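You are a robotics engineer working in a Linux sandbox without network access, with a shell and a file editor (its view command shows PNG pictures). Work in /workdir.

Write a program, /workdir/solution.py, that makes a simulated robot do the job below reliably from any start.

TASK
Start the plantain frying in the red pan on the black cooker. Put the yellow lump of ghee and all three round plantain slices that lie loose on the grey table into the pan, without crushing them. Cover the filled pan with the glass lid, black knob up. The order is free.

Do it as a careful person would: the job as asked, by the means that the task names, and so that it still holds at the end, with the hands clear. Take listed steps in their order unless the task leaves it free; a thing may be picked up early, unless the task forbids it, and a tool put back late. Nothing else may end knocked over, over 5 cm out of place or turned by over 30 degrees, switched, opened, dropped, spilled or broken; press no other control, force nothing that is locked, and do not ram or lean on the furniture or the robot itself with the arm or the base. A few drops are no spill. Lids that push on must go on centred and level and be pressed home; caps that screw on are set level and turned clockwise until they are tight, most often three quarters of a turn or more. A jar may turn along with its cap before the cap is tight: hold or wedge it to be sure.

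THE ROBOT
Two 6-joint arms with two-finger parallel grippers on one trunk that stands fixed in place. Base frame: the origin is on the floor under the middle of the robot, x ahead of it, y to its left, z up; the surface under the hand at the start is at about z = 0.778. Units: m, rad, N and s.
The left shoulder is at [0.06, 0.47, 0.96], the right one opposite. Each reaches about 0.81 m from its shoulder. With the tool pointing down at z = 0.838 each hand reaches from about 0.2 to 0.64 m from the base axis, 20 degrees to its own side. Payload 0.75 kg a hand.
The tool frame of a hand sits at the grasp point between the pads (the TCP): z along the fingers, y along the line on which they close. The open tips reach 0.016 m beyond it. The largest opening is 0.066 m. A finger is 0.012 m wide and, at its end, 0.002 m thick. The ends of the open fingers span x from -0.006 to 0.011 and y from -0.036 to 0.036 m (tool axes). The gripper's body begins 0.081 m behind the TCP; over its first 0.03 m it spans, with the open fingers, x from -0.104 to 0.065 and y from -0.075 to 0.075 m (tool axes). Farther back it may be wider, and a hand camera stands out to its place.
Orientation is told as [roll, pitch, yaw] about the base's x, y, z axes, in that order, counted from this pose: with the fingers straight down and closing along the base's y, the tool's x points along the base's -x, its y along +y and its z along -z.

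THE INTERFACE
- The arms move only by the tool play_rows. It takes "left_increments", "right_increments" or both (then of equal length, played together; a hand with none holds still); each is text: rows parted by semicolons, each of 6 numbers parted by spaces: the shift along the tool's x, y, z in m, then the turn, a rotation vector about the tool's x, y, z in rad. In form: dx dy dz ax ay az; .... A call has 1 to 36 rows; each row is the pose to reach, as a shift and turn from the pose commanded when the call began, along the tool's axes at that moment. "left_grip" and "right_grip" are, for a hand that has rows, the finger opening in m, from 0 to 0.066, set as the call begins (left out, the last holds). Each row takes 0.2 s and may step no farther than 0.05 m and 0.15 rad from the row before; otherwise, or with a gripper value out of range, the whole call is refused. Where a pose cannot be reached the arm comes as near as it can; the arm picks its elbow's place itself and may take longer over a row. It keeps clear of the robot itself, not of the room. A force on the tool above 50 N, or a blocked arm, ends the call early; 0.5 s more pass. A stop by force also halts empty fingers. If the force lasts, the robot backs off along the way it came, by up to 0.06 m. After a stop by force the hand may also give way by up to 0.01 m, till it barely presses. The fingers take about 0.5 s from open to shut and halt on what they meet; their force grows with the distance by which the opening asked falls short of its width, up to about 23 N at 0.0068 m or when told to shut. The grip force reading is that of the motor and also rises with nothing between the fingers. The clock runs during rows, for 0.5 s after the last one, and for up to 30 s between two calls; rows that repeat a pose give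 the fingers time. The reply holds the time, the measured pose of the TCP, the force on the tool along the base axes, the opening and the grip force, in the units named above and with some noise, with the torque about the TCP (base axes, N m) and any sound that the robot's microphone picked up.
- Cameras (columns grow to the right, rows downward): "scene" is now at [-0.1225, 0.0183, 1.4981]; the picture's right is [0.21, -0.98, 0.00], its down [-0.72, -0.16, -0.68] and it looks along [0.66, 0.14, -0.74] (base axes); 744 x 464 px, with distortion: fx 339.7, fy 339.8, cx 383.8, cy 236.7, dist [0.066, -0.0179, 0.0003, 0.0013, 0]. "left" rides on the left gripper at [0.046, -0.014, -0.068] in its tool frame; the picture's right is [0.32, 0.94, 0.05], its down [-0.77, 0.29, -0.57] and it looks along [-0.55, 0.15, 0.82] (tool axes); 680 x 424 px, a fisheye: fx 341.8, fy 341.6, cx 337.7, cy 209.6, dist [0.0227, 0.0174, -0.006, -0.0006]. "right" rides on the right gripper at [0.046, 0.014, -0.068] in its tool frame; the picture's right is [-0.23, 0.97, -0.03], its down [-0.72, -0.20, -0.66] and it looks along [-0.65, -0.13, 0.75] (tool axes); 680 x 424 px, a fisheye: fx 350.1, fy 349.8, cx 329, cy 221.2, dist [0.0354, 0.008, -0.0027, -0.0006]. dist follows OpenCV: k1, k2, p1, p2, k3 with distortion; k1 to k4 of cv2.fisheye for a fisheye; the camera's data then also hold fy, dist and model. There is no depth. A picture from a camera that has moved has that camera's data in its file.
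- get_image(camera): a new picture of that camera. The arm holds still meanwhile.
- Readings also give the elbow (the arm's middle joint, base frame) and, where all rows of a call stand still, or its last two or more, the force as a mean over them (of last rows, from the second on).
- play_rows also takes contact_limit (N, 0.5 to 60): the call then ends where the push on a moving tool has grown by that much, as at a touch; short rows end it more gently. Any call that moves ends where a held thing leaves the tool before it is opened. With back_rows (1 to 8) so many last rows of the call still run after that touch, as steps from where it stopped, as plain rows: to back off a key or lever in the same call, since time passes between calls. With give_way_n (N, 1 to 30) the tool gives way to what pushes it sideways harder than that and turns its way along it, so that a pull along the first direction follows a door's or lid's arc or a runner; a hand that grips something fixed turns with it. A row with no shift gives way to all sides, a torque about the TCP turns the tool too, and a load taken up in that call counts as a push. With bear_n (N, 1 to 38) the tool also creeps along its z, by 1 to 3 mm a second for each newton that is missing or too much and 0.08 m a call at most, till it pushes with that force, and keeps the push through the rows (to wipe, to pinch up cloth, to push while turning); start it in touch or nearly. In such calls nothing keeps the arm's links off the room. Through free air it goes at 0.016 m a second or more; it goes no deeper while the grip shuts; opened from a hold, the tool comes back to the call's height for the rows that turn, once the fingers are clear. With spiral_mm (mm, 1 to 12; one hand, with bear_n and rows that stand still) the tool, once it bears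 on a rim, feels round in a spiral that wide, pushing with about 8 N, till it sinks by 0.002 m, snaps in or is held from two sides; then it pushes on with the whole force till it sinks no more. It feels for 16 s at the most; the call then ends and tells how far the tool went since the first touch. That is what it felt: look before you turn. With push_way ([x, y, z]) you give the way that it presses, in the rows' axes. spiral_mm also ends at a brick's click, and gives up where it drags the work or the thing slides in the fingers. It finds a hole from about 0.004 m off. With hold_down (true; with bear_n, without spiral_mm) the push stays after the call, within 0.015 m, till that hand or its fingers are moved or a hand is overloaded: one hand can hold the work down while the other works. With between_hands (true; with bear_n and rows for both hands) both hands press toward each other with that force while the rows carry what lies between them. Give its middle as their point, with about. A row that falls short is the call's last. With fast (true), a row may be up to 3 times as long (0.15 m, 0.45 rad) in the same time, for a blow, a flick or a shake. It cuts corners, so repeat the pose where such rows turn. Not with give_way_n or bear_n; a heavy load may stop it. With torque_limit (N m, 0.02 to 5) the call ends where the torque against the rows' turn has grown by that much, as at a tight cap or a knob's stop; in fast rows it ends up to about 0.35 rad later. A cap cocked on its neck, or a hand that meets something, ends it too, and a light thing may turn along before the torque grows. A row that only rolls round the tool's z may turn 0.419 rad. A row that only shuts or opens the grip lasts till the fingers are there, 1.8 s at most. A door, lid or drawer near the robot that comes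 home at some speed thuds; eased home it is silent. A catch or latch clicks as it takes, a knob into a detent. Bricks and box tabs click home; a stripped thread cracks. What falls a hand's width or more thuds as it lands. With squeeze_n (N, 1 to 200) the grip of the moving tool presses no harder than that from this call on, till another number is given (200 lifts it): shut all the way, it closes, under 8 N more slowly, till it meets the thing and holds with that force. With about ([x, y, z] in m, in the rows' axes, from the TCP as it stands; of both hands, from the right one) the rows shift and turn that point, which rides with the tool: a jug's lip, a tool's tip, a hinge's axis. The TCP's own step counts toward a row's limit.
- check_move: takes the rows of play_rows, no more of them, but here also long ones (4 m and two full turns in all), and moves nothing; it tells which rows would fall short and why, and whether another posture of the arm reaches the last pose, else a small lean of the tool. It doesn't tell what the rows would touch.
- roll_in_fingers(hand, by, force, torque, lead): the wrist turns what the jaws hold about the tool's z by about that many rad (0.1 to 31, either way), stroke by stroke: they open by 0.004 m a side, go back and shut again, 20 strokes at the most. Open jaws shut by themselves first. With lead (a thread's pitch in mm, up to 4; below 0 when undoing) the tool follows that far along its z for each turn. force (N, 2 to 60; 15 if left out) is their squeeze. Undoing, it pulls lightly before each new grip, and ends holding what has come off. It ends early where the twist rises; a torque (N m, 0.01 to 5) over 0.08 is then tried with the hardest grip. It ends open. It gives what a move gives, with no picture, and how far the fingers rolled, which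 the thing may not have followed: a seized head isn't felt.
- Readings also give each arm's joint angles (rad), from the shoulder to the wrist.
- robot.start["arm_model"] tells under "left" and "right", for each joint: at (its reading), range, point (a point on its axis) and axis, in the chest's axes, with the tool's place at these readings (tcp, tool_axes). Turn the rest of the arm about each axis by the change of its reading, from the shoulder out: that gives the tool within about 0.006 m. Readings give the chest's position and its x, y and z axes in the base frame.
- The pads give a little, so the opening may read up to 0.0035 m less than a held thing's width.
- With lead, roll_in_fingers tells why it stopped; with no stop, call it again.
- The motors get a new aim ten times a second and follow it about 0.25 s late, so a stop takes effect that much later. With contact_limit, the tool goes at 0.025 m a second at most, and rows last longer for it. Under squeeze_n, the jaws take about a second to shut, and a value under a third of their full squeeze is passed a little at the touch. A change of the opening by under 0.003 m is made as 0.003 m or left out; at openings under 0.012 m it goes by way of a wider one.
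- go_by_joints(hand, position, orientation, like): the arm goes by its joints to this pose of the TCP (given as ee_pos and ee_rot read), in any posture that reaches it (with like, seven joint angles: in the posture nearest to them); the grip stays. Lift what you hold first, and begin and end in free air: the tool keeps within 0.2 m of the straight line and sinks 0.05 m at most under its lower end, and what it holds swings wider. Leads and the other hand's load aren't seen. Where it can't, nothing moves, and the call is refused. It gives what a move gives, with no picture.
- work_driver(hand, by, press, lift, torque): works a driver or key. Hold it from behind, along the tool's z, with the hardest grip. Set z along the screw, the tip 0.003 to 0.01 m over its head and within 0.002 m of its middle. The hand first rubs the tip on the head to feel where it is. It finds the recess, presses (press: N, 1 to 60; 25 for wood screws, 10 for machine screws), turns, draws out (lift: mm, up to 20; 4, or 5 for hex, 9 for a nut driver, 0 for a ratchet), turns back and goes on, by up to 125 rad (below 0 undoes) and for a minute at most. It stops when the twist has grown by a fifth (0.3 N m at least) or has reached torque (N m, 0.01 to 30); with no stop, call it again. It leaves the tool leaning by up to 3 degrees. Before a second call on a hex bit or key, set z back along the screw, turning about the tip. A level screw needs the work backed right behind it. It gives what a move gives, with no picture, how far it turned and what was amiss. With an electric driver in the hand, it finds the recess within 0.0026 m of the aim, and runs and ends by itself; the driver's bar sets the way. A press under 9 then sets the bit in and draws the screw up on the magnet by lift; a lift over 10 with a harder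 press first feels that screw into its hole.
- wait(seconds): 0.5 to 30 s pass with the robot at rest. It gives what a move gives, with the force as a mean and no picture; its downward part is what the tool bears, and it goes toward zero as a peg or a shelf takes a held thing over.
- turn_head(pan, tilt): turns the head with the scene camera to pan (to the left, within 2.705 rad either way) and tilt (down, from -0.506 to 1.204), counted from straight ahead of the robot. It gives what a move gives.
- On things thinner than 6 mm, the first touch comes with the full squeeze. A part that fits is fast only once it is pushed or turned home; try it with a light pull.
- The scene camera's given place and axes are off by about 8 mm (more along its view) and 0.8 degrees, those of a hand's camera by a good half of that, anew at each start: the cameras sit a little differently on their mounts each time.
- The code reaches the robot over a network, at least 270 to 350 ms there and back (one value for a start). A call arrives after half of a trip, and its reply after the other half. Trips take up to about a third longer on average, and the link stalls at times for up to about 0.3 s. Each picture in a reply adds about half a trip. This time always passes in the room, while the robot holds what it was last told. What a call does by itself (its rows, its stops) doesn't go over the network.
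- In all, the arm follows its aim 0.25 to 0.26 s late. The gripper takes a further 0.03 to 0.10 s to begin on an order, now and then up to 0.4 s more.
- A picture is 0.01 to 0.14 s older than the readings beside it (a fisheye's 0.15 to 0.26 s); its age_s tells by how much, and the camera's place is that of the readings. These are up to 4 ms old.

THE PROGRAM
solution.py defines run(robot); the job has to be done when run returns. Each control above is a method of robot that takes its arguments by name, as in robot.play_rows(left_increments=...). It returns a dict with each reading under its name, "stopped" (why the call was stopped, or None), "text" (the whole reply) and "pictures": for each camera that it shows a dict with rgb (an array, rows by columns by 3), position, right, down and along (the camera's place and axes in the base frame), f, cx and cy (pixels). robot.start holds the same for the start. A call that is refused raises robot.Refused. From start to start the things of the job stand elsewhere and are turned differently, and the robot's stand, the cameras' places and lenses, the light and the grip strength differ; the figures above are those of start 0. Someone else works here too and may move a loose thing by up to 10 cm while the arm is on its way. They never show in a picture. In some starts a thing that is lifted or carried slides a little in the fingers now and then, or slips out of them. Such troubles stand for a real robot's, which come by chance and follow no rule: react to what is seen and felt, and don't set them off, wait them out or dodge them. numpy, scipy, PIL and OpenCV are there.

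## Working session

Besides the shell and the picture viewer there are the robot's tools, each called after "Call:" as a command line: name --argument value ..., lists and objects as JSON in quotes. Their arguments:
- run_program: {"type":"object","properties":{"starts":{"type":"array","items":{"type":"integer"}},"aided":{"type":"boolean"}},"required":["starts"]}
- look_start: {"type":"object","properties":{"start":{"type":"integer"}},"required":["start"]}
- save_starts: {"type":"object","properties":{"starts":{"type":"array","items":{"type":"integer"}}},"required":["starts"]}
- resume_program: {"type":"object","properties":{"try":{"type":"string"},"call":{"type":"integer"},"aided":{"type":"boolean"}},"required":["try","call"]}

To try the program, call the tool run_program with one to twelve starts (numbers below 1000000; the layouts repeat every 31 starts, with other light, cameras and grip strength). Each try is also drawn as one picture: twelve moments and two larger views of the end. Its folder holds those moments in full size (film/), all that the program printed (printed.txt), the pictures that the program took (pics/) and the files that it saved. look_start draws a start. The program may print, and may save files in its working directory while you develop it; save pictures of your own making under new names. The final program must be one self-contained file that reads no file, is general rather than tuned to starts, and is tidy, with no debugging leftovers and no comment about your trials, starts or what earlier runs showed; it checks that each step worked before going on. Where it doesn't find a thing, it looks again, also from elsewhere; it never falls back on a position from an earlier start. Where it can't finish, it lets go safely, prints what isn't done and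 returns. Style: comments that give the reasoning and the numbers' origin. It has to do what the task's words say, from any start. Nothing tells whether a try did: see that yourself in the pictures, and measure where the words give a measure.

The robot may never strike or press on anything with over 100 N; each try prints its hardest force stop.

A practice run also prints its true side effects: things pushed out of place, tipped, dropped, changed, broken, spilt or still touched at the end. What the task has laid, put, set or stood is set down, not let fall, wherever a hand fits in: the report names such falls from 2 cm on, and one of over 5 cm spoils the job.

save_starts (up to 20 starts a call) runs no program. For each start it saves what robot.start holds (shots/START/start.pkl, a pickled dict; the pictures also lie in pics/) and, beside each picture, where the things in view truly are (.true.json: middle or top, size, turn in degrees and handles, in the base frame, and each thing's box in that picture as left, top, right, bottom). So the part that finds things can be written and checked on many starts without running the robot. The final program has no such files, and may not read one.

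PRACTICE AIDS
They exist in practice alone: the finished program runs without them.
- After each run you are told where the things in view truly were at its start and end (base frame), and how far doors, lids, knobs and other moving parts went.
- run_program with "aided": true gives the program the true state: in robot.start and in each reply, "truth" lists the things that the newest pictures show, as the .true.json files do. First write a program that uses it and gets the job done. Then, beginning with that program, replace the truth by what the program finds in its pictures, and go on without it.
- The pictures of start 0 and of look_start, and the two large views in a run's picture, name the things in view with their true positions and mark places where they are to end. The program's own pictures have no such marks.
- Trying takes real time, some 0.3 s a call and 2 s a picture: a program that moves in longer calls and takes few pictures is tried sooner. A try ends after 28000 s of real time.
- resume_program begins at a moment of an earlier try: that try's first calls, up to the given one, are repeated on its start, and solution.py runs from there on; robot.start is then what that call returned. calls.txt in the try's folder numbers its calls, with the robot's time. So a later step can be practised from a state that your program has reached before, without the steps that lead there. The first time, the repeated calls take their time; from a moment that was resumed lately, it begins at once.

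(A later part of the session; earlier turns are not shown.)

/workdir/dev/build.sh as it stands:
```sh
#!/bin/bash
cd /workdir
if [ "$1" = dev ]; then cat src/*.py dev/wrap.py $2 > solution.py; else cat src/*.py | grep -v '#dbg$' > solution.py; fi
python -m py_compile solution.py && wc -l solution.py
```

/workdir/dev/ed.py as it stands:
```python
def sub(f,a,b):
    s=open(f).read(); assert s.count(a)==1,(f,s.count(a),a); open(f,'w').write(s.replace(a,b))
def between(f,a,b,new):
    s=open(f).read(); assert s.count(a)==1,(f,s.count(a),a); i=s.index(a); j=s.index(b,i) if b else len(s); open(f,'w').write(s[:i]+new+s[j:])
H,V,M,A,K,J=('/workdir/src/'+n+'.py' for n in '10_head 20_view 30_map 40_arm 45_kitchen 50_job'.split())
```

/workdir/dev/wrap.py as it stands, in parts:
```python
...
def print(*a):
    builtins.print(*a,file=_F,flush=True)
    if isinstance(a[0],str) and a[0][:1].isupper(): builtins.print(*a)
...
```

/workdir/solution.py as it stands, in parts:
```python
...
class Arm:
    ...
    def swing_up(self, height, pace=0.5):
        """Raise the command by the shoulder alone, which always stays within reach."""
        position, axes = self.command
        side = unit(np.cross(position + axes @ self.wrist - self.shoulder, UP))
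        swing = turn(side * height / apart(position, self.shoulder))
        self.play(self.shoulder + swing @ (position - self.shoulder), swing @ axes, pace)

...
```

```bash
cd /workdir && cat src/50_job.py
```

```text
# ---------------------------------------------------------------- the job

class Job:
    OVER = 0.04         # the last approach comes straight down from this height
    ROOM = 0.009        # the least room round the hand: what map and arm may err by together
    ASIDE = 0.8, 0.3    # with this swing and lean, the right hand sees behind the cooker

    def __init__(self, robot):
        self.robot, self.reading = robot, robot.start
        self.left, self.right = Arm(self, "left"), Arm(self, "right")
        self.map = Kitchen({"left": self.left, "right": self.right})
        for hand in ("left", "right"):
            self.view_of(hand, robot.start)
        self.ghee_yellow = 0.55             # deeper yellow is ghee; set anew once all are seen
        self.held = None                    # the food in the right hand
        self.patience = 20                  # each survey and each mishap with the food uses some up
        self.laid = self.lost = 0           # pieces seen to arrive in the pan, and slipped away

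    # Looking.

    def view_of(self, camera, reply):
        view = View(camera, reply["pictures"][camera], self.reading)
        self.map.place(view)
        if camera != "scene":
            self.map.note_fingertips(view)
            view.mask_fingers()
        return view

    def look(self, camera):
        return self.view_of(camera, self.robot.get_image(camera=camera))

    def look_twice(self):
        return self.look("scene"), self.look("right")

    def look_at(self, arm, target, distance, swing=0.0, lean=0.0):
        """Picture a target just clear of the fingertips, with the hand at a safe height."""
        sight = unit(np.array([-0.36, 0.0, 1.0]))
        for turned, more in itertools.product((swing, 0.0), np.arange(0.0, 1.2, 0.03)):
            axes = attitude(arm.azimuth(target) + turned, lean + more)
            for farther in np.arange(0.0, 0.3, 0.01):
                tip = target - axes @ (arm.lens + (distance + farther) * sight - TIP)
                if tip[2] > self.high(arm) - 0.03:
                    break
            if arm.reaches(tip - axes @ TIP, axes, 0.015):
                self.travel(arm, tip, axes)
                return self.look(arm.hand)
        raise Trouble(f"the {arm.hand} hand can't be pointed at {np.round(target, 2)}")

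    def close_looks(self, arm, target, axes):
        """Pictures of a thing from just short of the pose in which it is to be taken, where the
        arm errs alike, then from farther off. Beyond a lean of 0.65 rad, things hide each other."""
        for nearest, wanted in ((0.16, min(np.arcsin(-axes[2, 0]), 0.65)), (0.23, 0.3)):
            lean, distance = combinations(np.arange(0.0, 1.0, 0.025), np.arange(nearest, 0.3, 0.01))
            poses = attitude(np.arctan2(-axes[0, 1], axes[1, 1]), lean)
            tips = target + poses @ (TIP - arm.lens) - distance[:, None] * (poses @ arm.sight)
            costs = 8 * abs(lean - wanted) + 30 * distance
            best = self.easiest(arm, tips - SAG * UP, poses, costs, OPEN, self.map.table)
            print('  close look lean %.2f distance %.2f'%(lean[best],distance[best])) #dbg
            self.travel(arm, tips[best], poses[best])
            yield self.look(arm.hand)
        yield self.look_at(arm, target, 0.3, *self.ASIDE)

    # Moving about.

    def high(self, arm):
        """The height for travel: 4 cm over the pan's handles, even for a hand that trails its
        command by 4 cm. The left hand allows for the lid, be it in the hand or on the pan."""
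        handles = self.map.table + COOKER_HEIGHT + PAN_DEPTH * Kitchen.PAN_PROFILE[-1, 1]
        return handles + 0.08 + (arm is self.left) * (KNOB_HEIGHT - 0.02)

    def rise(self, arm, pace=1.0):
        """Straight up to that height; the first part by the shoulder, at any reach."""
        if arm.tip[2] < self.high(arm) - 0.07:
            arm.swing_up(0.09, min(pace, 0.5))
        tip, axes = arm.pose()
        if tip[2] < self.high(arm) - 0.045:
            arm.move(flat(tip) + self.high(arm) * UP, axes, pace)

    def travel(self, arm, tip, axes, pace=1.0):
        """Up, across over everything, and down."""
        self.rise(arm, pace)
        if tip[2] < self.high(arm):
            arm.move(flat(tip) + self.high(arm) * UP, axes, pace)
        arm.move(tip, axes, pace)

    def approach(self, arm, tip, axes, food):
        """Straight to a pose over the food; or over the top, if the hand might graze something."""
        (start, frame), shares = arm.pose(), np.linspace(0, 1, 30)[:, None]
        poses = frame @ Rotation.from_rotvec(shares * turn_vector(frame.T @ axes)).as_matrix()
        tips = start + shares * (tip - start) - SAG * UP
        if self.rooms(arm, tips, poses, OPEN, self.map.table, food).min() > self.ROOM:
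            arm.move(tip, axes, 0.5)
        else:
            print('  over the top') #dbg
            self.travel(arm, tip, axes, 0.5)

    def park(self, arm):
        """High in front of its own shoulder, where the hand hides nothing from the head."""
        self.rise(arm)
        arm.move(arm.shoulder * [1, 0.94, 1] + [0.25, 0, 0.24], attitude(0.0, 0.1))
        arm.resync()

    def back_off(self):
        """The cooker's corner can hook into a finger's lattice. So after a bump beside it the
        hand leaves sideways before it rises, and keeps farther off from then on."""
        world, arm = self.map, self.right
        if arm.tip[2] < world.level("cooker") and world.beside_cooker(arm.tip) < 0.1:
            world.berth += 0.003
            arm.sidestep(0.012)

    def let_go(self, arm):
        """Open the fingers; what they still hold is first put back where it last rested."""
        if arm.rest and arm.opening > 0.02:
            tip, axes = arm.rest
            if apart(arm.tip, tip) > 0.1:
                self.travel(arm, tip + self.OVER * UP, axes, 0.6)
            elif np.linalg.norm(arm.tip - tip) > 0.015:
                arm.move(tip + self.OVER * UP, axes, 0.3)
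            arm.descend(tip)
            arm.swing_up(0.015)                 # or the opening tips sink onto it and drag it
        arm.rest = None
        arm.grip(OPEN)

    def rooms(self, arm, tips, axes, opening, floor, but):
        """The room round the hand in each pose. The fingers' place and the hand's height are known
        better than the rest, so their room counts more; and the fingers may go right down."""
        balls = arm.body(opening)
        fingers = balls[:, 2] > -0.05
        points = tips[:, None] + (balls[:, :3] - TIP) @ axes.transpose(0, 2, 1)
        beside = (self.map.clearance(points, but) - balls[:, 3]) * (1 + 0.5 * fingers)
        above = 2 * (points[..., 2] - floor - balls[:, 3]) + fingers
        return np.minimum(beside, above).min(axis=1)

    def easiest(self, arm, tips, axes, costs, opening, floor, but=None, needed=0.0):
        """Index of the pose that best trades its cost against room round the hand."""
        positions = tips - axes @ TIP
        usable = np.flatnonzero(arm.reaches(positions - arm.wrist_error(), axes, 0.002))
        if not len(usable):
            raise Trouble(f"{np.round(tips[0], 2)} is out of the {arm.hand} arm's reach")
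        costs = costs + 1.2 * np.maximum(1.05 - arm.bend(positions, axes), 0)
        best, least = None, np.inf
        for batch in np.array_split(usable[costs[usable].argsort()], len(usable) // 400 + 1):
            if costs[batch[0]] > least:
                break
            rooms = self.rooms(arm, tips[batch], axes[batch], opening, floor, but)
            shares = np.clip(rooms / 0.02, 1e-6, 1)     # 2 cm is ample
            totals = np.where(rooms > needed, costs[batch] + 3 * (1 - shares) ** 2 / shares ** 0.5,
                              np.inf)
            if totals.min() < least:
                best, least = batch[totals.argmin()], totals.min()
                room=rooms[totals.argmin()] #dbg
        if best is None:
            raise Trouble(f"the {arm.hand} hand has no room at {np.round(tips[0], 2)}")
        print('  easiest cost %.2f room %.4f'%(least,room)) #dbg
        return best

    # The survey.

    def survey_cooker(self):
        for arm in (self.left, self.right):
            self.park(arm)
            self.look(arm.hand)
        for pan, tilt in ((0.0, 0.8), (-0.25, 0.7), (0.25, 0.9)):
            self.reading = self.robot.turn_head(pan=pan, tilt=tilt)
            view = self.look("scene")
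            if self.map.note_pan(view, 0.03) and self.map.find_cooker(view):
                break
        else:
            view = self.look_at(self.right, AHEAD + self.map.table * UP, 0.4)
            if not (self.map.note_pan(view, 0.05) and self.map.find_cooker(view)):
                raise Trouble("the pan and the cooker were not found")
        self.map.note_cooker(view, 0.01)
        self.map.solve()

    def look_into_pan(self):
        """Map the pan and its filling. Ghee that still clings to a finger goes in first."""
        world, arm = self.map, self.right
        arm.grip(OPEN)
        for dips in range(4):
            view = self.look_at(arm, world.where(world.pan) - 0.02 * UP, 0.27)
            if not find_clinging(view):
                break
            self.melt_off(find_clinging(view))
        else:
            raise Trouble("food clings to a finger")
        self.laid += dips > 0
        world.note_pan(view, 0.05)
        world.solve()
        world.place(view)
        world.note_cooker(view, 0.015)
        world.solve()
        world.note_filling(view)

    def missing(self):
        """How many pieces are not in the pan; one that slipped away may have fallen into it."""
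        inside = np.clip(len(self.map.filling), self.laid, self.laid + self.lost)
        return max(PIECES - int(inside), 0)

    def search_food(self, wanted):
        """The pieces that the hand has seen twice, from the cooker outward."""
        world, arm = self.map, self.right
        # What the head doesn't see lies behind the cooker or the pan, so the hand looks there.
        corner = flat(world.where(world.cooker)) + world.table * UP
        places = [corner + [x, y, 0] for x, y in ((0.07, 0.02), (0.07, 0.16), (-0.1, -0.03))]
        tried, found = [], []
        while len(found) < wanted and places:
            target = places.pop(0)
            for swing, lean in ((0.0, 0.0), self.ASIDE):
                view = self.look_at(arm, target, 0.3, swing, lean)
                world.note_food(view, 0.04)
                world.solve()
                world.place(view)
                world.note_cooker(view, 0.01)
                world.solve()
            near = [food for food in world.food
                    if apart(world.where(food.landmark), arm.shoulder) < 0.9]
            found = [food for food in near if len(food.yellows) > 1]
            for food in [food for food in near if food not in found + tried][:len(tried) < 4]:
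                tried.append(food)
                places.insert(0, world.where(food.landmark))
        return sorted(found, key=lambda food: apart(world.where(food.landmark), corner))

    def survey_food(self):
        """Map the food that is not in the pan."""
        world = self.map
        world.food, world.lenient = [], False
        self.look_into_pan()
        self.park(self.right)
        view = self.look("scene")
        world.note_pan(view, 0.006)
        world.note_food(view, 0.0)
        world.solve()
        wanted = self.missing()
        found = self.search_food(wanted)
        if len(found) < wanted:                 # a piece that touches the cooker never shows whole
            world.lenient = True
            found = self.search_food(wanted)
        world.food = found[:wanted]
        self.lost = min(self.lost, PIECES - self.laid - len(world.food))
        if len(world.food) == PIECES:
            self.ghee_yellow = np.mean(sorted(np.median(food.yellows) for food in world.food)[-2:])
        report(self,'survey') #dbg

    # The food.

    def is_ghee(self, food):
        return np.median(food.yellows) > self.ghee_yellow

    def plan_reach(self, food, height, shorts, asides, cost):
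        """Tool axes, and the fingertips' offset from the point under the food. Where reach or
        room is scarce, the tips may stay short of the food's middle or beside it."""
        arm, centre = self.right, self.map.where(food.landmark)
        floor = self.map.level(food.support)
        swings = np.arange(-0.9, 1.3, 0.045)
        widths = np.ptp(attitude(arm.azimuth(centre) + swings, 0)[..., 1] @ food.shape.outline.T, 1)
        i, lean, short, aside = combinations(range(len(swings)), np.arange(0.0, 1.0, 0.025),
                                             shorts, asides)
        axes = attitude(arm.azimuth(centre) + swings[i], lean)
        across = axes[:, :, 1]
        # The tips' lower corners are to rest on the surface. Leaning fingers cross the food's
        # middle height behind their tips, so these go that much ahead.
        offsets = ((0.008 * np.sin(lean) - 0.002 - short)[:, None] * np.cross(across, UP)
                   + (height + TIP_HALF_WIDTH * np.sin(lean))[:, None] * UP
                   + aside[:, None] * across)
        sights = offsets + axes @ (arm.lens - TIP)
        at_top = centre + sights * np.minimum(COOKER_HEIGHT / sights[:, 2:], 1)
        hidden = (self.map.beside_cooker(at_top) == 0) & (food.support == "table")
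        tips = flat(centre) + floor * UP + offsets
        # In the last 5 mm of reach, the shoulder is so near its stop that it may stall.
        spare = arm.reaches(tips - axes @ TIP - arm.wrist_error(), axes, 0.005)
        costs = (lean + 0.7 * abs(swings[i]) + 0.3 * ~spare
                 + cost(short, aside, widths[i], lean, hidden))
        best = self.easiest(arm, tips, axes, costs, OPEN, floor, but=food, needed=self.ROOM)
        print('  plan swing %.2f lean %.2f short %.3f aside %.3f width %.3f'%(swings[i[best]],lean[best],short[best],aside[best],widths[i[best]])) #dbg
        return axes[best], offsets[best]

    def plan_grasp(self, food):
        def cost(short, aside, width, lean, hidden):
            tight = np.maximum(1 - ((OPEN - width) / 2 - abs(aside)) / 0.01, 0)     # 1 cm is ample
            # The ghee is taken its narrow way. The fingers taper by 0.3 rad, so only when they
            # lean well beyond that does it bulge over their edges and rest on them.
            loose = (width - width.min()) / 0.007 + 12 * np.maximum(0.65 - lean, 0) ** 2
            return ((short / 0.006) ** 2 + abs(aside) / 0.015 + 2 * tight ** 2
                    + self.is_ghee(food) * loose
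                    + np.where(hidden, np.inf, 0))      # the camera has to see past the cooker

        # The tips' leading corners pass the food's middle as long as they are under 7 mm short.
        return self.plan_reach(food, 0.0, np.arange(5) * 0.002, np.arange(-2, 3) * 0.0035, cost)

    def plan_drag(self, food):
        """One open finger is to come down on the food; near its edge, a slice would slip away."""
< truncated lines 292-418 >
...self.held
        for _ in range(3):
            # A nipped slice pushes back with 2 N. One that doesn't is narrower than it looked.
            if not self.is_ghee(food) and self.reading["right_grasp_force"] < 1.4:
                arm.grip(arm.opening - 0.004, 2.2)
            if arm.tip[2] < self.map.level(food.support) + 0.018:
                arm.swing_up(0.03, 0.2)
        if not self.sees_in_hand(food):
            self.held = arm.rest = None
            # Ghee may hang from one finger, which in opening would tip it against the cooker.
            if self.is_ghee(food) and 0 < self.map.beside_cooker(arm.tip) < 0.1:
                arm.sidestep(0.06, 0.15)
            arm.grip(OPEN)
            raise Trouble("the fingers missed a piece of food")

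    def plan_laying(self, grasp, seat):
        """A free spot in the pan where the hand can keep the piece nearly level."""
        world, arm = self.map, self.right
        middle = flat(world.where(world.pan)) + world.level("pan") * UP
        spots = np.concatenate([circle(middle, [0.022, 0.044])[::10].reshape(-1, 3), [middle]])
        index, swing, lean = combinations(range(len(spots)), np.arange(-0.6, 0.7, 0.2),
                                          np.arange(0.0, 0.92, 0.05))
        axes, spots = attitude(arm.azimuth(middle) + swing, lean), spots[index]
        tilt = np.arccos(np.minimum((axes @ grasp[2])[:, 2], 1))
        # Piece and fingertips stay just clear of the floor: pressed on it, they would drag the pan.
        tips = spots + (FOOD_MIDDLE + 0.005 + FOOD_RADIUS * np.sin(tilt))[:, None] * UP
        tips += axes @ (TIP - seat)
        tips[:, 2] = np.maximum(tips[:, 2], middle[2] + 0.008)
        # Spots on the near side are used first: later the hand would have to pass over them.
        costs = (2 * tilt + 0.5 * abs(swing) + 6 * (spots - middle) @ heading(arm.azimuth(middle))
                 - 20 * np.linalg.norm(spots - middle, axis=1))
        for offset in world.filling:
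            gaps = np.linalg.norm((spots - middle - offset)[:, :2], axis=1)
            costs += 30 * np.maximum(1 - gaps / (2 * FOOD_RADIUS + 0.016), 0) ** 2
        best = self.easiest(arm, tips, axes, costs, min(arm.opening + 0.016, OPEN), middle[2])
        print('  lay at',spots[best]-middle,'swing %.2f lean %.2f tilt %.2f'%(swing[best],lean[best],tilt[best])) #dbg
        return tips[best], axes[best]

    def lay(self):
        world, arm, food = self.map, self.right, self.held
        if arm.tip[2] < world.level(food.support) + 0.04:
            self.lift()
        self.rise(arm, 0.6)
        pan = None
        while pan != world.pan:                 # once more if the pan was moved meanwhile
            pan = world.pan
            tip, axes = self.plan_laying(food.grasp, food.seat)
            arm.move(flat(tip) + (self.high(arm) - 0.02) * UP, axes, 0.6)
            world.note_pan(self.look("scene"), 0.006)
            world.solve()
        arrived = self.sees_in_hand(food)
        # Even fingers that look empty open low over the pan, since ghee can cling to one.
        arm.move(tip + self.OVER * UP, axes, 0.6)
        if arrived:
            arm.descend(tip)
        print('  release at',arm.tip-tip,'b %.1f'%arm.bearing) #dbg
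        laid, filled = self.laid, len(world.filling)
        self.held = arm.rest = None
        self.lost += 1                          # till it is seen in the pan
        arm.grip(arm.opening + 0.016)
        self.rise(arm)
        self.look_into_pan()
        if self.laid == laid and not (arrived and len(world.filling) > filled):
            raise Trouble("a piece of food has slipped away")
        self.laid, self.lost = laid + 1, self.lost - 1

    def melt_off(self, side):
        """Rest the ghee that hangs from a finger on the hot pan's floor till it comes away."""
        arm = self.right
        tip, axes = self.plan_laying(arm.pose()[1], TIP + [0.0, side * OPEN / 2, 0.005])
        self.travel(arm, tip + self.OVER * UP, axes, 0.6)
        arm.descend(tip)
        self.reading = self.robot.wait(seconds=30)

    def fetch_next(self):
        world = self.map

        def order(food):
            # The hand's camera passes low over the places of nearer pieces, so those go first.
            # The ghee goes last: as it melts, foam and steam hide what is in the pan.
            return self.is_ghee(food), apart(world.where(food.landmark), self.right.shoulder)

        obstacle = Trouble("no more food is seen")
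        for food in sorted(world.food, key=order):
            for plan, act in ((self.plan_grasp, self.pick), (self.plan_drag, self.drag)):
                try:
                    axes, offset = plan(food)
                except Trouble as trouble:
                    obstacle = trouble
                else:
                    return act(food, axes, offset)
        self.patience -= 3                      # more looks are unlikely to change this
        raise obstacle

    def fill_pan(self):
        """Put the food in. If patience runs out, the map holds what is still seen outside."""
        bumped = False
        while self.missing():
            try:
                if bumped:
                    bumped = False
                    self.back_off()
                if self.held:
                    self.lay()
                    continue
                if not self.map.food:
                    self.patience -= 1
                    self.survey_food()
                if self.patience <= 0 or not self.missing():
                    return
                self.fetch_next()
            except Trouble as trouble:
                bumped = isinstance(trouble, Bump)
                self.patience -= 4 if bumped else 1
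                if self.patience < -4:
                    raise
                print(f"Looking again: {trouble}.")
                if not self.held:
                    self.map.food = []

    # The lid.

    def survey_lid(self):
        """Map the lid's knob; gives the way from it to the cord, if that lies on the lid."""
        world, arm = self.map, self.left
        scene = self.look("scene")
        world.note_pan(scene, 0.006)
        view = self.look_at(arm, world.where(world.pan), 0.27)      # ties this arm to the pan
        world.note_pan(view, 0.05)
        world.solve()
        middle = np.array([0.45, 0.3, world.table + KNOB_HEIGHT])   # of the table's left half
        hints = [knob for knob, _ in find_knobs(scene, middle, 0.42)
                 if apart(knob, arm.shoulder) < 0.75]
        world.knob = None
        for hint in sorted(hints, key=lambda knob: -knob[1]) + [middle, middle + [0, 0.2, 0]]:
            if world.note_knob(self.look_at(arm, hint, 0.25), hint, 0.0):
                world.note_knob(scene, world.where(world.knob), 0.05)
                return world.cord_side(scene)
        raise Trouble("the lid was not found")

    def plan_over_pan(self):
        """The most upright tool axes that reach the knob of a seated lid."""
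        world, arm = self.map, self.left
        knob, leans = world.where(world.pan) + KNOB_HEIGHT * UP, np.arange(0.0, 0.75, 0.03)
        axes = attitude(arm.azimuth(knob), leans)
        return axes[self.easiest(arm, knob + axes @ TIP, axes, leans, KNOB_WIDTH, world.table)]

    def plan_lid(self):
        """Tool axes at the knob and over the pan; both have one lean, to keep the lid level."""
        world, arm = self.map, self.left
        knob, over = world.where(world.knob), self.plan_over_pan()
        lean, swings = np.arccos(min(-over[2, 2], 1)), np.arange(-1.6, 1.7, 0.1)
        axes = attitude(arm.azimuth(knob) + swings, lean)
        # The wrist keeps to the table's side of the knob, away from the wall on the left.
        outside = np.maximum((knob + axes @ arm.wrist)[:, 1] - max(knob[1], arm.shoulder[1]), 0)
        # A hand that reaches the knob with more lean, too, has reach to spare for the lift.
        spare = arm.reaches(knob, attitude(arm.azimuth(knob) + swings, lean + 0.15))
        costs = abs(swings) + 30 * outside + 9 * ~spare
        best = self.easiest(arm, knob + axes @ TIP, axes, costs, OPEN, world.table)
        print('  lid lean %.2f swing %.2f'%(lean,swings[best])) #dbg
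        return axes[best], over

    def holds_lid(self):
        return 0.7 < self.left.opening / KNOB_WIDTH < 1.3

    def grip_knob(self, knob, axes):
        """Grip the knob from nearby; gives its place from the fingertips, in the tool's axes."""
        arm = self.left
        # The glass is 22 mm under the cap's middle; tips that touch it would drag the lid.
        goal = knob + axes @ [0.001, 0.0, 0.014 / -axes[2, 2]]
        arm.move(goal + self.OVER * UP, axes, 0.5)
        if arm.descend(goal) and (arm.tip - goal)[2] > 0.012:
            raise Bump("something stops the hand above the knob")
        arm.grip(0.0)
        print('  gripped knob',arm.tip-goal,arm.opening,'b %.1f'%arm.bearing);self.look('left') #dbg
        if not self.holds_lid():
            raise Trouble("the fingers missed the knob")
        tip, grasp = arm.rest = arm.pose()
        return (knob - tip) @ grasp * [1, 0, 1]

    def take_lid(self, wary):
        """Take the lid from the table; gives the tool's axes over the pan and the knob's seat."""
        world, arm = self.map, self.left
        cord = self.survey_lid()
        axes, over = self.plan_lid()
        knob = world.knob
        seen = any(world.note_knob(view, world.where(knob), 0.02)
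                   for view in self.close_looks(arm, world.where(knob), axes))
        if not seen or world.knob != knob:
            raise Trouble("the lid is no longer where it was")
        report(self,'lid hover') #dbg
        seat = self.grip_knob(world.where(knob), axes)
        if wary and not cord.any():             # an unseen cord would come from the cooker
            cord = unit(flat(world.where(world.pan) - world.where(knob)))
        if cord.any():                          # lifted where it lies, the lid would take it along
            tip, axes = arm.pose()
            arm.move(tip - 0.04 * cord + 0.035 * UP, axes, 0.3)
            print('  sidestep',arm.tip-tip) #dbg
        return over, seat

    def retake_lid(self):
        """Grip the lid on the pan. Black on black, the knob doesn't show; the band does."""
        world, arm, views = self.map, self.left, self.look_twice()
        knob = world.where(world.pan) + (KNOB_HEIGHT - 0.003) * UP
        knob += world.pan_shift(views) + flat(world.lid_offset(views))
        over = self.plan_over_pan()
        self.travel(arm, knob + self.OVER * UP, over)
        self.grip_knob(knob, over)

    def bring_lid(self, over, seat):
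        """Carry the lid over the pan and lower it till it touches the rim."""
        world, arm = self.map, self.left
        self.rise(arm, 0.4)
        scene, side = self.look_twice()
        world.note_pan(scene, 0.006)
        world.solve()
        world.place(side)
        world.note_bare_pan((scene, side))
        goal = world.where(world.pan) + KNOB_HEIGHT * UP - over @ seat
        self.travel(arm, goal + 0.06 * UP, over, 0.7)   # the laden arm sags by up to 4.5 cm
        offset = world.lid_offset(self.look_twice(), (arm.tip - goal)[2])
        goal = flat(arm.tip - offset) + goal[2] * UP
        if not self.holds_lid():
            raise Trouble("the lid has slipped away")
        if not arm.descend(goal, 0.025) or (arm.tip - goal)[2] > 0.022:
            raise Trouble("the lid doesn't meet the pan's rim")
        arm.rest = arm.pose()
        print('  lid touch',arm.tip-goal,'b %.1f'%arm.bearing) #dbg

    def seat_lid(self):
        """The lid's skirt drops into the pan only within 2 mm of its middle; elsewhere it rides
        on the rim, 3 mm higher. Shift it till it is seen where a seated lid is."""
        arm = self.left
        for _ in range(4):
            offset = self.map.lid_offset(self.look_twice())
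            distance = np.linalg.norm(flat(offset))
            if distance < 0.004 and offset[2] < 0.001:
                return
            if distance > 0.006:                # one edge hangs inside and would drag the pan along
                tip, axes = arm.pose()
                arm.move(tip + 0.045 * UP, axes, 0.2)
                print('  lifted',arm.tip-tip) #dbg
                arm.descend(tip - flat(offset), 0.02)
            elif offset[2] > 0.005:             # it stands on one edge; held loosely, it tips flat
                arm.grip(0.0, 3.0)
                arm.nudge(-offset[2] * UP, 0.1)
                arm.grip(0.0)
                print('  lifted loosened',arm.opening,'b %.1f'%arm.bearing) #dbg
            else:                               # the soft joints take up 1.5 mm of a slide
                arm.nudge(-(distance + 0.0015) * unit(flat(offset)) - 0.001 * UP)

    def cover(self):
        """Put the lid on the pan; tells whether it is seen to sit there with the hand gone."""
        world, arm = self.map, self.left
        # The right hand watches across the head's line of sight, from out of the left one's way.
        middle = world.where(world.pan) - 0.05 * UP
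        world.note_pan(self.look_at(self.right, middle, 0.42, 0.45, 0.4), 0.05)
        on_pan = False
        for attempt in range(6):
            # A lid within 1 cm covers the pan; if it is over 5 mm off, one more try is worth it.
            tolerance = 0.01 if on_pan else 0.005
            try:
                if on_pan:
                    self.retake_lid()
                else:
                    self.bring_lid(*self.take_lid(wary=attempt > 0))
                self.seat_lid()
            except Trouble as trouble:
                print(f"Looking again: {trouble}.")
            taken, kept = arm.rest is not None, self.holds_lid()
            self.let_go(arm)
            on_pan = taken and apart(arm.tip, world.where(world.pan)) < 0.06
            self.park(arm)
            if on_pan and kept:
                if np.linalg.norm(flat(world.lid_offset(self.look_twice()))) < tolerance:
                    return True
        return False

    def do(self):
        covered = False
        try:
            self.survey_cooker()
            self.fill_pan()
            # Food that is found nowhere has most likely fallen in unseen, so the lid goes on.
            covered = not (self.missing() and self.map.food) and self.cover()
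            self.park(self.right)
        except Exception as trouble:            # whatever it is, the hands let go and get clear
            print(f"Giving up: {trouble}.")
            for arm, step in itertools.product((self.left, self.right), (self.let_go, self.park)):
                with contextlib.suppress(Trouble, self.robot.Refused):
                    step(arm)
        if self.missing():
            print(f"Not done: {self.missing()} of the {PIECES} pieces were not seen in the pan.")
        if not covered:
            print("Not done: the pan is not covered.")


def run(robot):
    Job(robot).do()
```

```bash
cd /workdir && sed -n 288,432p src/50_job.py
```

```text
        return self.plan_reach(food, 0.0, np.arange(5) * 0.002, np.arange(-2, 3) * 0.0035, cost)

    def plan_drag(self, food):
        """One open finger is to come down on the food; near its edge, a slice would slip away."""
        if food.support == "cooker":
            raise Trouble("a piece of food lies too near the pan")

        def cost(short, aside, *_):
            return (8 * np.hypot(short, abs(aside) - OPEN / 2) / food.shape.long) ** 2

        asides = np.outer([-1, 1], OPEN / 2 + np.arange(3) * 0.006).ravel()
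        return self.plan_reach(food, 0.01, np.arange(11) * 0.002, asides, cost)

    def sees_in_hand(self, food):
        """Whether the hand's camera sees yellow all over the food's place between the fingers."""
        view = self.look("right")
        position, axes = view.true_tool
        spots = position + (food.seat + level_grid(np.zeros(3), 0.009, 0.003)) @ axes.T
        seen = view.sees(spots)
        share = (view.sample(yellowness(view), spots)[seen] > 0.085).sum() / max(seen.sum(), 1)
        print('  holds: share %.2f opening %.4f'%(share,self.right.opening)) #dbg
        return share > 0.5

    def aim(self, food, offset):
        return flat(self.map.spot(food)) + self.map.level(food.support) * UP + offset

    def hover(self, food, axes, offset):
        """See that a piece is still there and go over it; gives its width between the fingers."""
        world, arm = self.map, self.right
        for view in self.close_looks(arm, world.spot(food), axes):
            blob = world.note_food(view, 0.02, discover=False).get(food)
            if blob:
                break
        else:
            raise Trouble("a piece of food is no longer where it was")
        world.solve()
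        report(self,'hover') #dbg
        # Measured square to the line of sight, the piece's thickness doesn't add to its width.
        sight, rays = world.spot(food) - view.origin, blob.outline - view.origin
        width = np.ptp(rays @ axes[:, 1] / (rays @ sight)) * (sight @ sight)
        if abs(unit(sight) @ axes[:, 1]) > 0.25:        # seen from aside, it is foreshortened
            width = np.ptp(food.shape.outline @ axes[:, 1])
        print('  width %.4f ghee %s'%(width,self.is_ghee(food))) #dbg
        height = self.OVER + PAN_DEPTH * (food.support == "cooker")
        self.approach(arm, self.aim(food, offset) + height * UP, axes, food)
        print('  hover at',arm.tip-self.aim(food, offset),'b %.1f'%arm.bearing) #dbg
        return width

    def feel_for_table(self, food, offset):
        """The ghee is a low dome that only tips right at the table can hold. So they feel for
        the table, which also corrects the map; if that moves the aim, they come down anew."""
        world, arm = self.map, self.right
        for again in range(3):
            if again:
                arm.swing_up(0.055)
            aim = self.aim(food, offset)
            if not arm.descend(aim, 0.015):
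                raise Trouble("the fingertips don't find the table")
            # Pictures give the table's height within 1 cm, an earlier touch within 3 mm.
            felt = any(isinstance(view, Touch) for view in world.sightings)
            if (arm.tip - aim)[2] > (0.007 if felt else 0.014):
                raise Bump("something stops the hand above the table")
            print('  touch at',arm.tip-aim,'b %.1f'%arm.bearing) #dbg
            world.note(Touch("right", self.reading), "touch", None, None)
            world.solve()
            if apart(arm.tip, self.aim(food, offset)) < 0.004:
                break
        # Tips that press on the table don't slide. This is half of the shoulder's friction,
        # which takes the load off them but doesn't lift them yet.
        arm.swing_up(0.02)
        print('  eased',arm.tip-self.aim(food, offset),'b %.1f'%arm.bearing) #dbg

    def pick(self, food, axes, offset):
        world, arm = self.map, self.right
        width = self.hover(food, axes, offset)
        if food.support == "cooker":            # in short steps, and not right down onto its keys
            for height in np.arange(0.093, 0.0, -0.01):
                if arm.descend(self.aim(food, offset) + height * UP) and height > 0.01:
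                    raise Bump("something stops the hand above the cooker")
        else:
            self.feel_for_table(food, offset)
        tip, food.grasp = arm.pose()
        food.seat = TIP + (world.spot(food) - tip) @ food.grasp * [1, 0, 1]
        if not self.sees_in_hand(food):
            raise Trouble("a piece of food is not between the fingers")
        self.held, arm.rest = food, arm.pose()
        world.food.remove(food)
        # The ghee yields even to the lightest force, and a slice does so in time. So the opening
        # stops the fingers too: 3.5 mm for the pads' give, and 2 mm a side to nip a slice.
        nipped, slack = width - 0.0075, 0.0065
        if self.is_ghee(food):
            # It hardly pushes back, so it needs 3.5 mm a side, reached before the hand rises.
            # Lying lengthwise between the fingers, it is too thin at its ends to be held there.
            nipped, slack = min(width, food.shape.short + 0.001) - 0.0105, 0.002
        # Tips that still drag on the table get more force, yet less than the 7 N that dent food.
        for squeeze in (1.8, 3.2, 4.5, 4.5, 4.5):
            with contextlib.suppress(Slip):     # also reported when the tips come unstuck
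                arm.grip(nipped, squeeze)
            print('  gripped',arm.tip-self.aim(food, offset),'opening',arm.opening,'b %.1f'%arm.bearing) #dbg
            if arm.opening < nipped + slack:
                break
            arm.swing_up(0.003, 0.1)
        self.look('right') #dbg

    def drag(self, food, axes, offset):
        """Lay a fingertip on a piece that can't be taken where it lies, and draw it out from
        behind the cooker or nearer."""
        world, arm = self.map, self.right
        self.hover(food, axes, offset)
        aim = self.aim(food, offset)
        arm.descend(aim, 0.0 if self.is_ghee(food) else 0.006)
        if (arm.tip - aim)[2] > 0.014:          # more than the pictures' error in height
            raise Bump("something stops the hand above the food")
        world.food = []
        tip=arm.tip;print('  drawn from',arm.tip-self.aim(food, offset),'b %.1f'%arm.bearing);self.look('right') #dbg
        if world.beside_cooker(world.spot(food)) < 0.1:
            arm.sidestep(0.06, 0.15)
            print('  drawn',arm.tip-tip,'b %.1f'%arm.bearing);self.look('right') #dbg
            return
        for _ in range(4):
            # On the way in, the shoulder has to rise, and the piece would bear all its friction.
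            # The motor takes most of that over, at about 1 N m for each 4 mm of command.
            arm.swing_up(0.004 * (arm.bearing + 2.0))
            position, axes = arm.command
            arm.play(position - 0.01 * heading(arm.azimuth(position) + 0.5), axes, 0.15)
            print('  drawn',arm.tip-tip,'b %.1f'%arm.bearing) #dbg
        self.look('right') #dbg

    def lift(self):
        """Raise the food slowly by a finger's breadth, and see that it has come along."""
        arm, food = self.right, self.held
        for _ in range(3):
            # A nipped slice pushes back with 2 N. One that doesn't is narrower than it looked.
            if not self.is_ghee(food) and self.reading["right_grasp_force"] < 1.4:
                arm.grip(arm.opening - 0.004, 2.2)
            if arm.tip[2] < self.map.level(food.support) + 0.018:
                arm.swing_up(0.03, 0.2)
        if not self.sees_in_hand(food):
            self.held = arm.rest = None
            # Ghee may hang from one finger, which in opening would tip it against the cooker.
            if self.is_ghee(food) and 0 < self.map.beside_cooker(arm.tip) < 0.1:
                arm.sidestep(0.06, 0.15)
            arm.grip(OPEN)
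            raise Trouble("the fingers missed a piece of food")
```

```bash
cd /workdir && cat src/40_arm.py
```

```text
# ---------------------------------------------------------------- the arms

class Arm:
    """One arm's geometry and moves. Targets are true places of the point between the fingertips.

    The shoulder's friction makes a rising hand trail its command by up to 4 cm, a sinking one
    by a few millimetres. So every exact place is approached from above, and lifts are generous.
    """

    def __init__(self, job, hand):
        self.job, self.hand = job, hand
        start = job.reading
        model = start["arm_model"][hand]
        shoulder, elbow, wrist = (np.array(model["point"][i]) for i in (1, 3, 5))
        self.shoulder = shoulder + start["chest position"]
        self.upper, self.fore = np.linalg.norm(elbow - shoulder), np.linalg.norm(wrist - elbow)
        self.wrist = np.array(model["tool_axes"]) @ (wrist - model["tcp"])
        self.least_rise = (np.arcsin((elbow - shoulder)[2] / self.upper)
                           - (model["range"][1][1] - model["at"][1]))
        self.command = read_pose(start, hand)
        self.frictions = []                     # the bearing after each move of a sinking shoulder
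        camera, (position, axes) = start["pictures"][hand], self.command
        self.lens = (camera["position"] - position) @ axes
        along, down = (np.array(camera[way]) @ axes for way in ("along", "down"))
        self.camera_body = self.lens - 0.01 * along
        # The camera's freest line of sight is midway between the fingers, just above their tips.
        self.sight = unit(unit(TIP - self.lens) - 0.12 * down)
        self.rest = None                        # the pose in which what it holds was last supported

    # Geometry; position and axes are the TCP's and may be stacks of them.

    def azimuth(self, place):
        return np.arctan2(place[1] - self.shoulder[1], place[0] - self.shoulder[0])

    def posture(self, position, axes):
        """Elbow, wrist, and by how much the wrist could go farther out."""
        wrist = position + axes @ self.wrist
        span = wrist - self.shoulder
        out, length = unit(span * [1, 1, 0]), np.linalg.norm(span, axis=-1, keepdims=True)
        slope = np.arcsin(span[..., 2:] / length)

        def elbow_at(rise):
            return self.shoulder + self.upper * (np.cos(rise) * out + np.sin(rise) * UP)

        cosine = (self.upper ** 2 + length ** 2 - self.fore ** 2) / (2 * self.upper * length)
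        # Reach ends at the shoulder's stop, or with the elbow 0.24 rad short of straight.
        farthest = elbow_at(np.maximum(self.least_rise, slope + 0.12))
        return (elbow_at(slope + np.arccos(np.clip(cosine, -1, 1))), wrist,
                self.fore - np.linalg.norm(wrist - farthest, axis=-1))

    def reaches(self, position, axes, spare=0.001):
        """In reach, and with the wrist bent down: a straight one can't turn the hand sideways."""
        elbow, wrist, left = self.posture(position, axes)
        under = unit(np.cross(np.cross(UP, wrist - self.shoulder), wrist - elbow))
        return (left > spare) & ((under * axes[..., 2]).sum(-1) > 0.2)

    def bend(self, position, axes):
        """The elbow's angle. Under about 1 rad, the hand bobs by millimetres at every order."""
        length = np.linalg.norm(position + axes @ self.wrist - self.shoulder, axis=-1)
        return 2 * np.arccos(np.minimum(length / (self.upper + self.fore), 1))

    def twists(self, position, axes):
        """Turn and shift of the TCP for one radian of each joint, as columns."""
        elbow, wrist, _ = self.posture(position, axes)
        side, forearm = unit(np.cross(UP, wrist - self.shoulder)), unit(wrist - elbow)
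        lines = [(UP, self.shoulder), (side, self.shoulder), (side, elbow), (forearm, wrist),
                 (unit(np.cross(forearm, axes[:, 2])), wrist), (axes[:, 2], wrist)]
        return np.array([[*axis, *np.cross(axis, position - point)] for axis, point in lines]).T

    def body(self, opening):
        """The hand's outline as balls (x, y, z, radius) in tool axes."""
        points = [*finger_outline(1, opening), *finger_outline(-1, opening)]
        points += itertools.product((-0.021, 0.021), np.linspace(-0.075, 0.075, 11),
                                    (-0.081, -0.1))                                     # rail
        points += itertools.product((-0.104, -0.06), (-0.022, 0.022), (-0.085, -0.12))  # bracket
        balls = [(*point, 0.0) for point in points] + [(*self.camera_body, 0.013)]
        return np.array(balls + [(-0.008, 0.0, z, 0.03) for z in (-0.12, -0.16, -0.2)])

    # Readings.

    def error(self, position, axes):
        world = self.job.map
        return world.arm_error(self.hand, self.twists(position, axes), world.latest.get(self.hand))

    def wrist_error(self):
        position, axes = read_pose(self.job.reading, self.hand)
        twist, shift = self.error(position, axes)
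        return shift + (twist - np.eye(3)) @ axes @ self.wrist

    def pose(self):
        """True place of the point between the fingertips, and the tool's true axes."""
        position, axes = read_pose(self.job.reading, self.hand)
        twist, shift = self.error(position, axes)
        return position + shift + twist @ axes @ TIP, twist @ axes

    @property
    def tip(self):
        return self.pose()[0]

    @property
    def opening(self):
        return self.job.reading[self.hand + "_gripper_width"]

    @property
    def bearing(self):
        """The moment in N m that holds the shoulder up besides its motor: friction and touch.
        Unlike the force reading itself, it is free of the elbow's friction."""
        position, axes = read_pose(self.job.reading, self.hand)
        lever = position + axes @ self.wrist - self.shoulder
        return np.cross(lever, self.job.reading[self.hand + "_force"]) @ unit(np.cross(lever, UP))

    def touches(self):
        """Friction at rest is a quarter more than in motion; 0.9 N m is three times the noise."""
        return self.bearing > 1.25 * np.percentile(self.frictions or [2.5], 75) + 0.9

    # Moves.

    def call(self, rows, **options):
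        text = ";".join(" ".join(f"{number:.5f}" for number in row) for row in rows)
        before = self.job.reading[self.hand + "_joint angles"][1]
        self.job.reading = self.job.robot.play_rows(**{self.hand + "_increments": text}, **options)
        position, axes = read_pose(self.job.reading, self.hand)
        trace('%.1f'%self.job.reading['clock'],self.hand[0],len(rows),'cmd',self.command[0],'err',np.round(1000*(position-self.command[0]),1),np.round(np.degrees(turn_vector(axes@self.command[1].T)),1),'b %.1f'%self.bearing,'w',self.opening,self.job.reading[self.hand+'_grasp_force'],'q',self.job.reading[self.hand+'_joint angles'],self.job.reading['stopped']) #dbg
        # Twice as far off as friction and load leave a free arm.
        astray = (np.linalg.norm(position - self.command[0]) > 0.08
                  or np.linalg.norm(turn_vector(axes.T @ self.command[1])) > 0.22)
        if self.job.reading["stopped"] or astray:
            self.command = position, axes       # the next rows count from where it halted
            reason = self.job.reading["stopped"] or "it fell short"
            kind = Slip if "held thing" in reason else Bump
            raise kind(f"the {self.hand} arm halted: {reason}")
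        if self.job.reading[self.hand + "_joint angles"][1] > before + 0.012:
            self.frictions.append(self.bearing)

    def play(self, position, axes, pace):
        """Go straight to a commanded pose of the TCP, easing in and out; pace 1 is the fastest."""
        while True:
            start, frame = self.command
            whole = np.concatenate([(position - start) @ frame, turn_vector(frame.T @ axes)])
            # Easing makes the longest row pi / 2 times the mean; rows allow 0.05 m and 0.15 rad.
            rows = max(np.linalg.norm(whole[:3]) / 0.03, np.linalg.norm(whole[3:]) / 0.09) / pace
            share = min(1.0, 35 / max(rows, 1))
            whole *= share
            self.command = start + frame @ whole[:3], frame @ turn(whole[3:])
            ease = 0.5 - 0.5 * np.cos(np.linspace(0, np.pi, int(rows * share) + 2)[1:])
            self.call(ease[:, None] * whole)
            if share == 1.0:
                return

    def resync(self):
        """Set the command anew: rows count from it, and it drifts where one falls short."""
        position, axes = self.command
        with contextlib.suppress(self.job.robot.Refused):
            self.job.reading = self.job.robot.go_by_joints(
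                hand=self.hand, position=position.tolist(),
                orientation=Rotation.from_matrix(axes @ DOWN).as_euler("xyz").tolist(),
                like=[float(angle) for angle in self.job.reading[self.hand + "_joint angles"]])

    def move(self, tip, axes, pace=1.0):
        """Bring the fingertips to a place; the hand leans more or less where reach demands it."""
        side = unit(np.cross(tip - self.shoulder, UP))
        for lean in sorted(np.arange(-50, 100) * 0.01, key=abs):
            true_axes = turn(lean * side) @ axes
            position = tip - true_axes @ TIP
            twist, shift = self.error(position, true_axes)
            if self.reaches(position - shift, twist.T @ true_axes):
                return self.play(position - shift, twist.T @ true_axes, pace)
        raise Trouble(f"{np.round(tip, 2)} is out of the {self.hand} arm's reach")

    def nudge(self, shift, pace=0.5):
        """Shift the fingertips a little by waist, shoulder and wrist. The elbow stays, since
        a nearly straight arm would turn each of its millimetres into several in height."""
        position, axes = self.command
        goal = position + axes @ TIP + shift
        for _ in range(4):
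            tip, wrist = position + axes @ TIP, position + axes @ self.wrist
            side = unit(np.cross(UP, wrist - self.shoulder))
            lines = [(side, wrist), (side, self.shoulder), (UP, self.shoulder)]
            effect = np.column_stack([np.cross(axis, tip - point) for axis, point in lines])
            for (axis, point), angle in zip(lines, np.linalg.solve(effect, goal - tip)):
                swing = turn(axis * angle)
                position, axes = point + swing @ (position - point), swing @ axes
        self.play(position, axes, pace)

    def sidestep(self, distance, pace=0.5):
        """Turn the waist to the right, which is away from the cooker."""
        self.nudge(distance * heading(self.azimuth(self.tip) - np.pi / 2), pace)

    def swing_up(self, height, pace=0.5):
        """Raise the command by the shoulder alone, which always stays within reach."""
        position, axes = self.command
        side = unit(np.cross(position + axes @ self.wrist - self.shoulder, UP))
        swing = turn(side * height / apart(position, self.shoulder))
        self.play(self.shoulder + swing @ (position - self.shoulder), swing @ axes, pace)

    def descend(self, goal, beyond=0.0):
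        """Sink onto a place in ever shorter steps, each making good the sideways error, and on
        by up to beyond. Ends at a touch, and tells whether there was one."""
        for _ in range(25):
            gap = goal - self.tip
            if gap[2] > beyond - 0.0015:
                return False
            # The arm gives about 1 mm for each newton, so a last step of 3 mm touches lightly.
            sideways = np.clip(flat(gap), -0.012, 0.012) * (gap[2] < -0.003)
            self.nudge(sideways + min(0.6 * gap[2], -0.003) * UP)
            if self.touches():
                return True
        raise Trouble(f"the {self.hand} hand doesn't come down")

    def grip(self, opening, squeeze=FULL_SQUEEZE):
        self.call(np.zeros((1, 6)), squeeze_n=squeeze,
                  **{self.hand + "_grip": float(np.clip(opening, 0, OPEN))})
```

```bash
cd /workdir/dev && python - <<'E'
from ed import *
sub(J,"""            if arm.opening < nipped + slack:
                break
            arm.swing_up(0.003, 0.1)
""","""            if arm.opening > nipped + slack:
                arm.swing_up(0.003, 0.1)
            if arm.opening <= nipped + slack:
                break
""")
E
cd /workdir && dev/build.sh && awk 'length>100' solution.py | wc -l; cp solution.py dev/final_056.py; rm -rf dev/src_056; cp -r src dev/src_056; python -m pyflakes solution.py 2>/dev/null; grep -n "print(\|trace(\|report(" solution.py; python - <<'E'
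import random
r=random.SystemRandom()
s=[r.randrange(1000,1000000) for _ in range(12)]
print(s,[x%31 for x in s])
E
```

```text
1744 solution.py
0
1569:                print(f"Looking again: {trouble}.")
1714:                print(f"Looking again: {trouble}.")
1733:            print(f"Giving up: {trouble}.")
1738:            print(f"Not done: {self.missing()} of the {PIECES} pieces were not seen in the pan.")
1740:            print("Not done: the pan is not covered.")
[720233, 869605, 326148, 891351, 469594, 211069, 369250, 260288, 733043, 524864, 625714, 990296] [10, 24, 28, 8, 6, 21, 9, 12, 17, 3, 10, 1]
```

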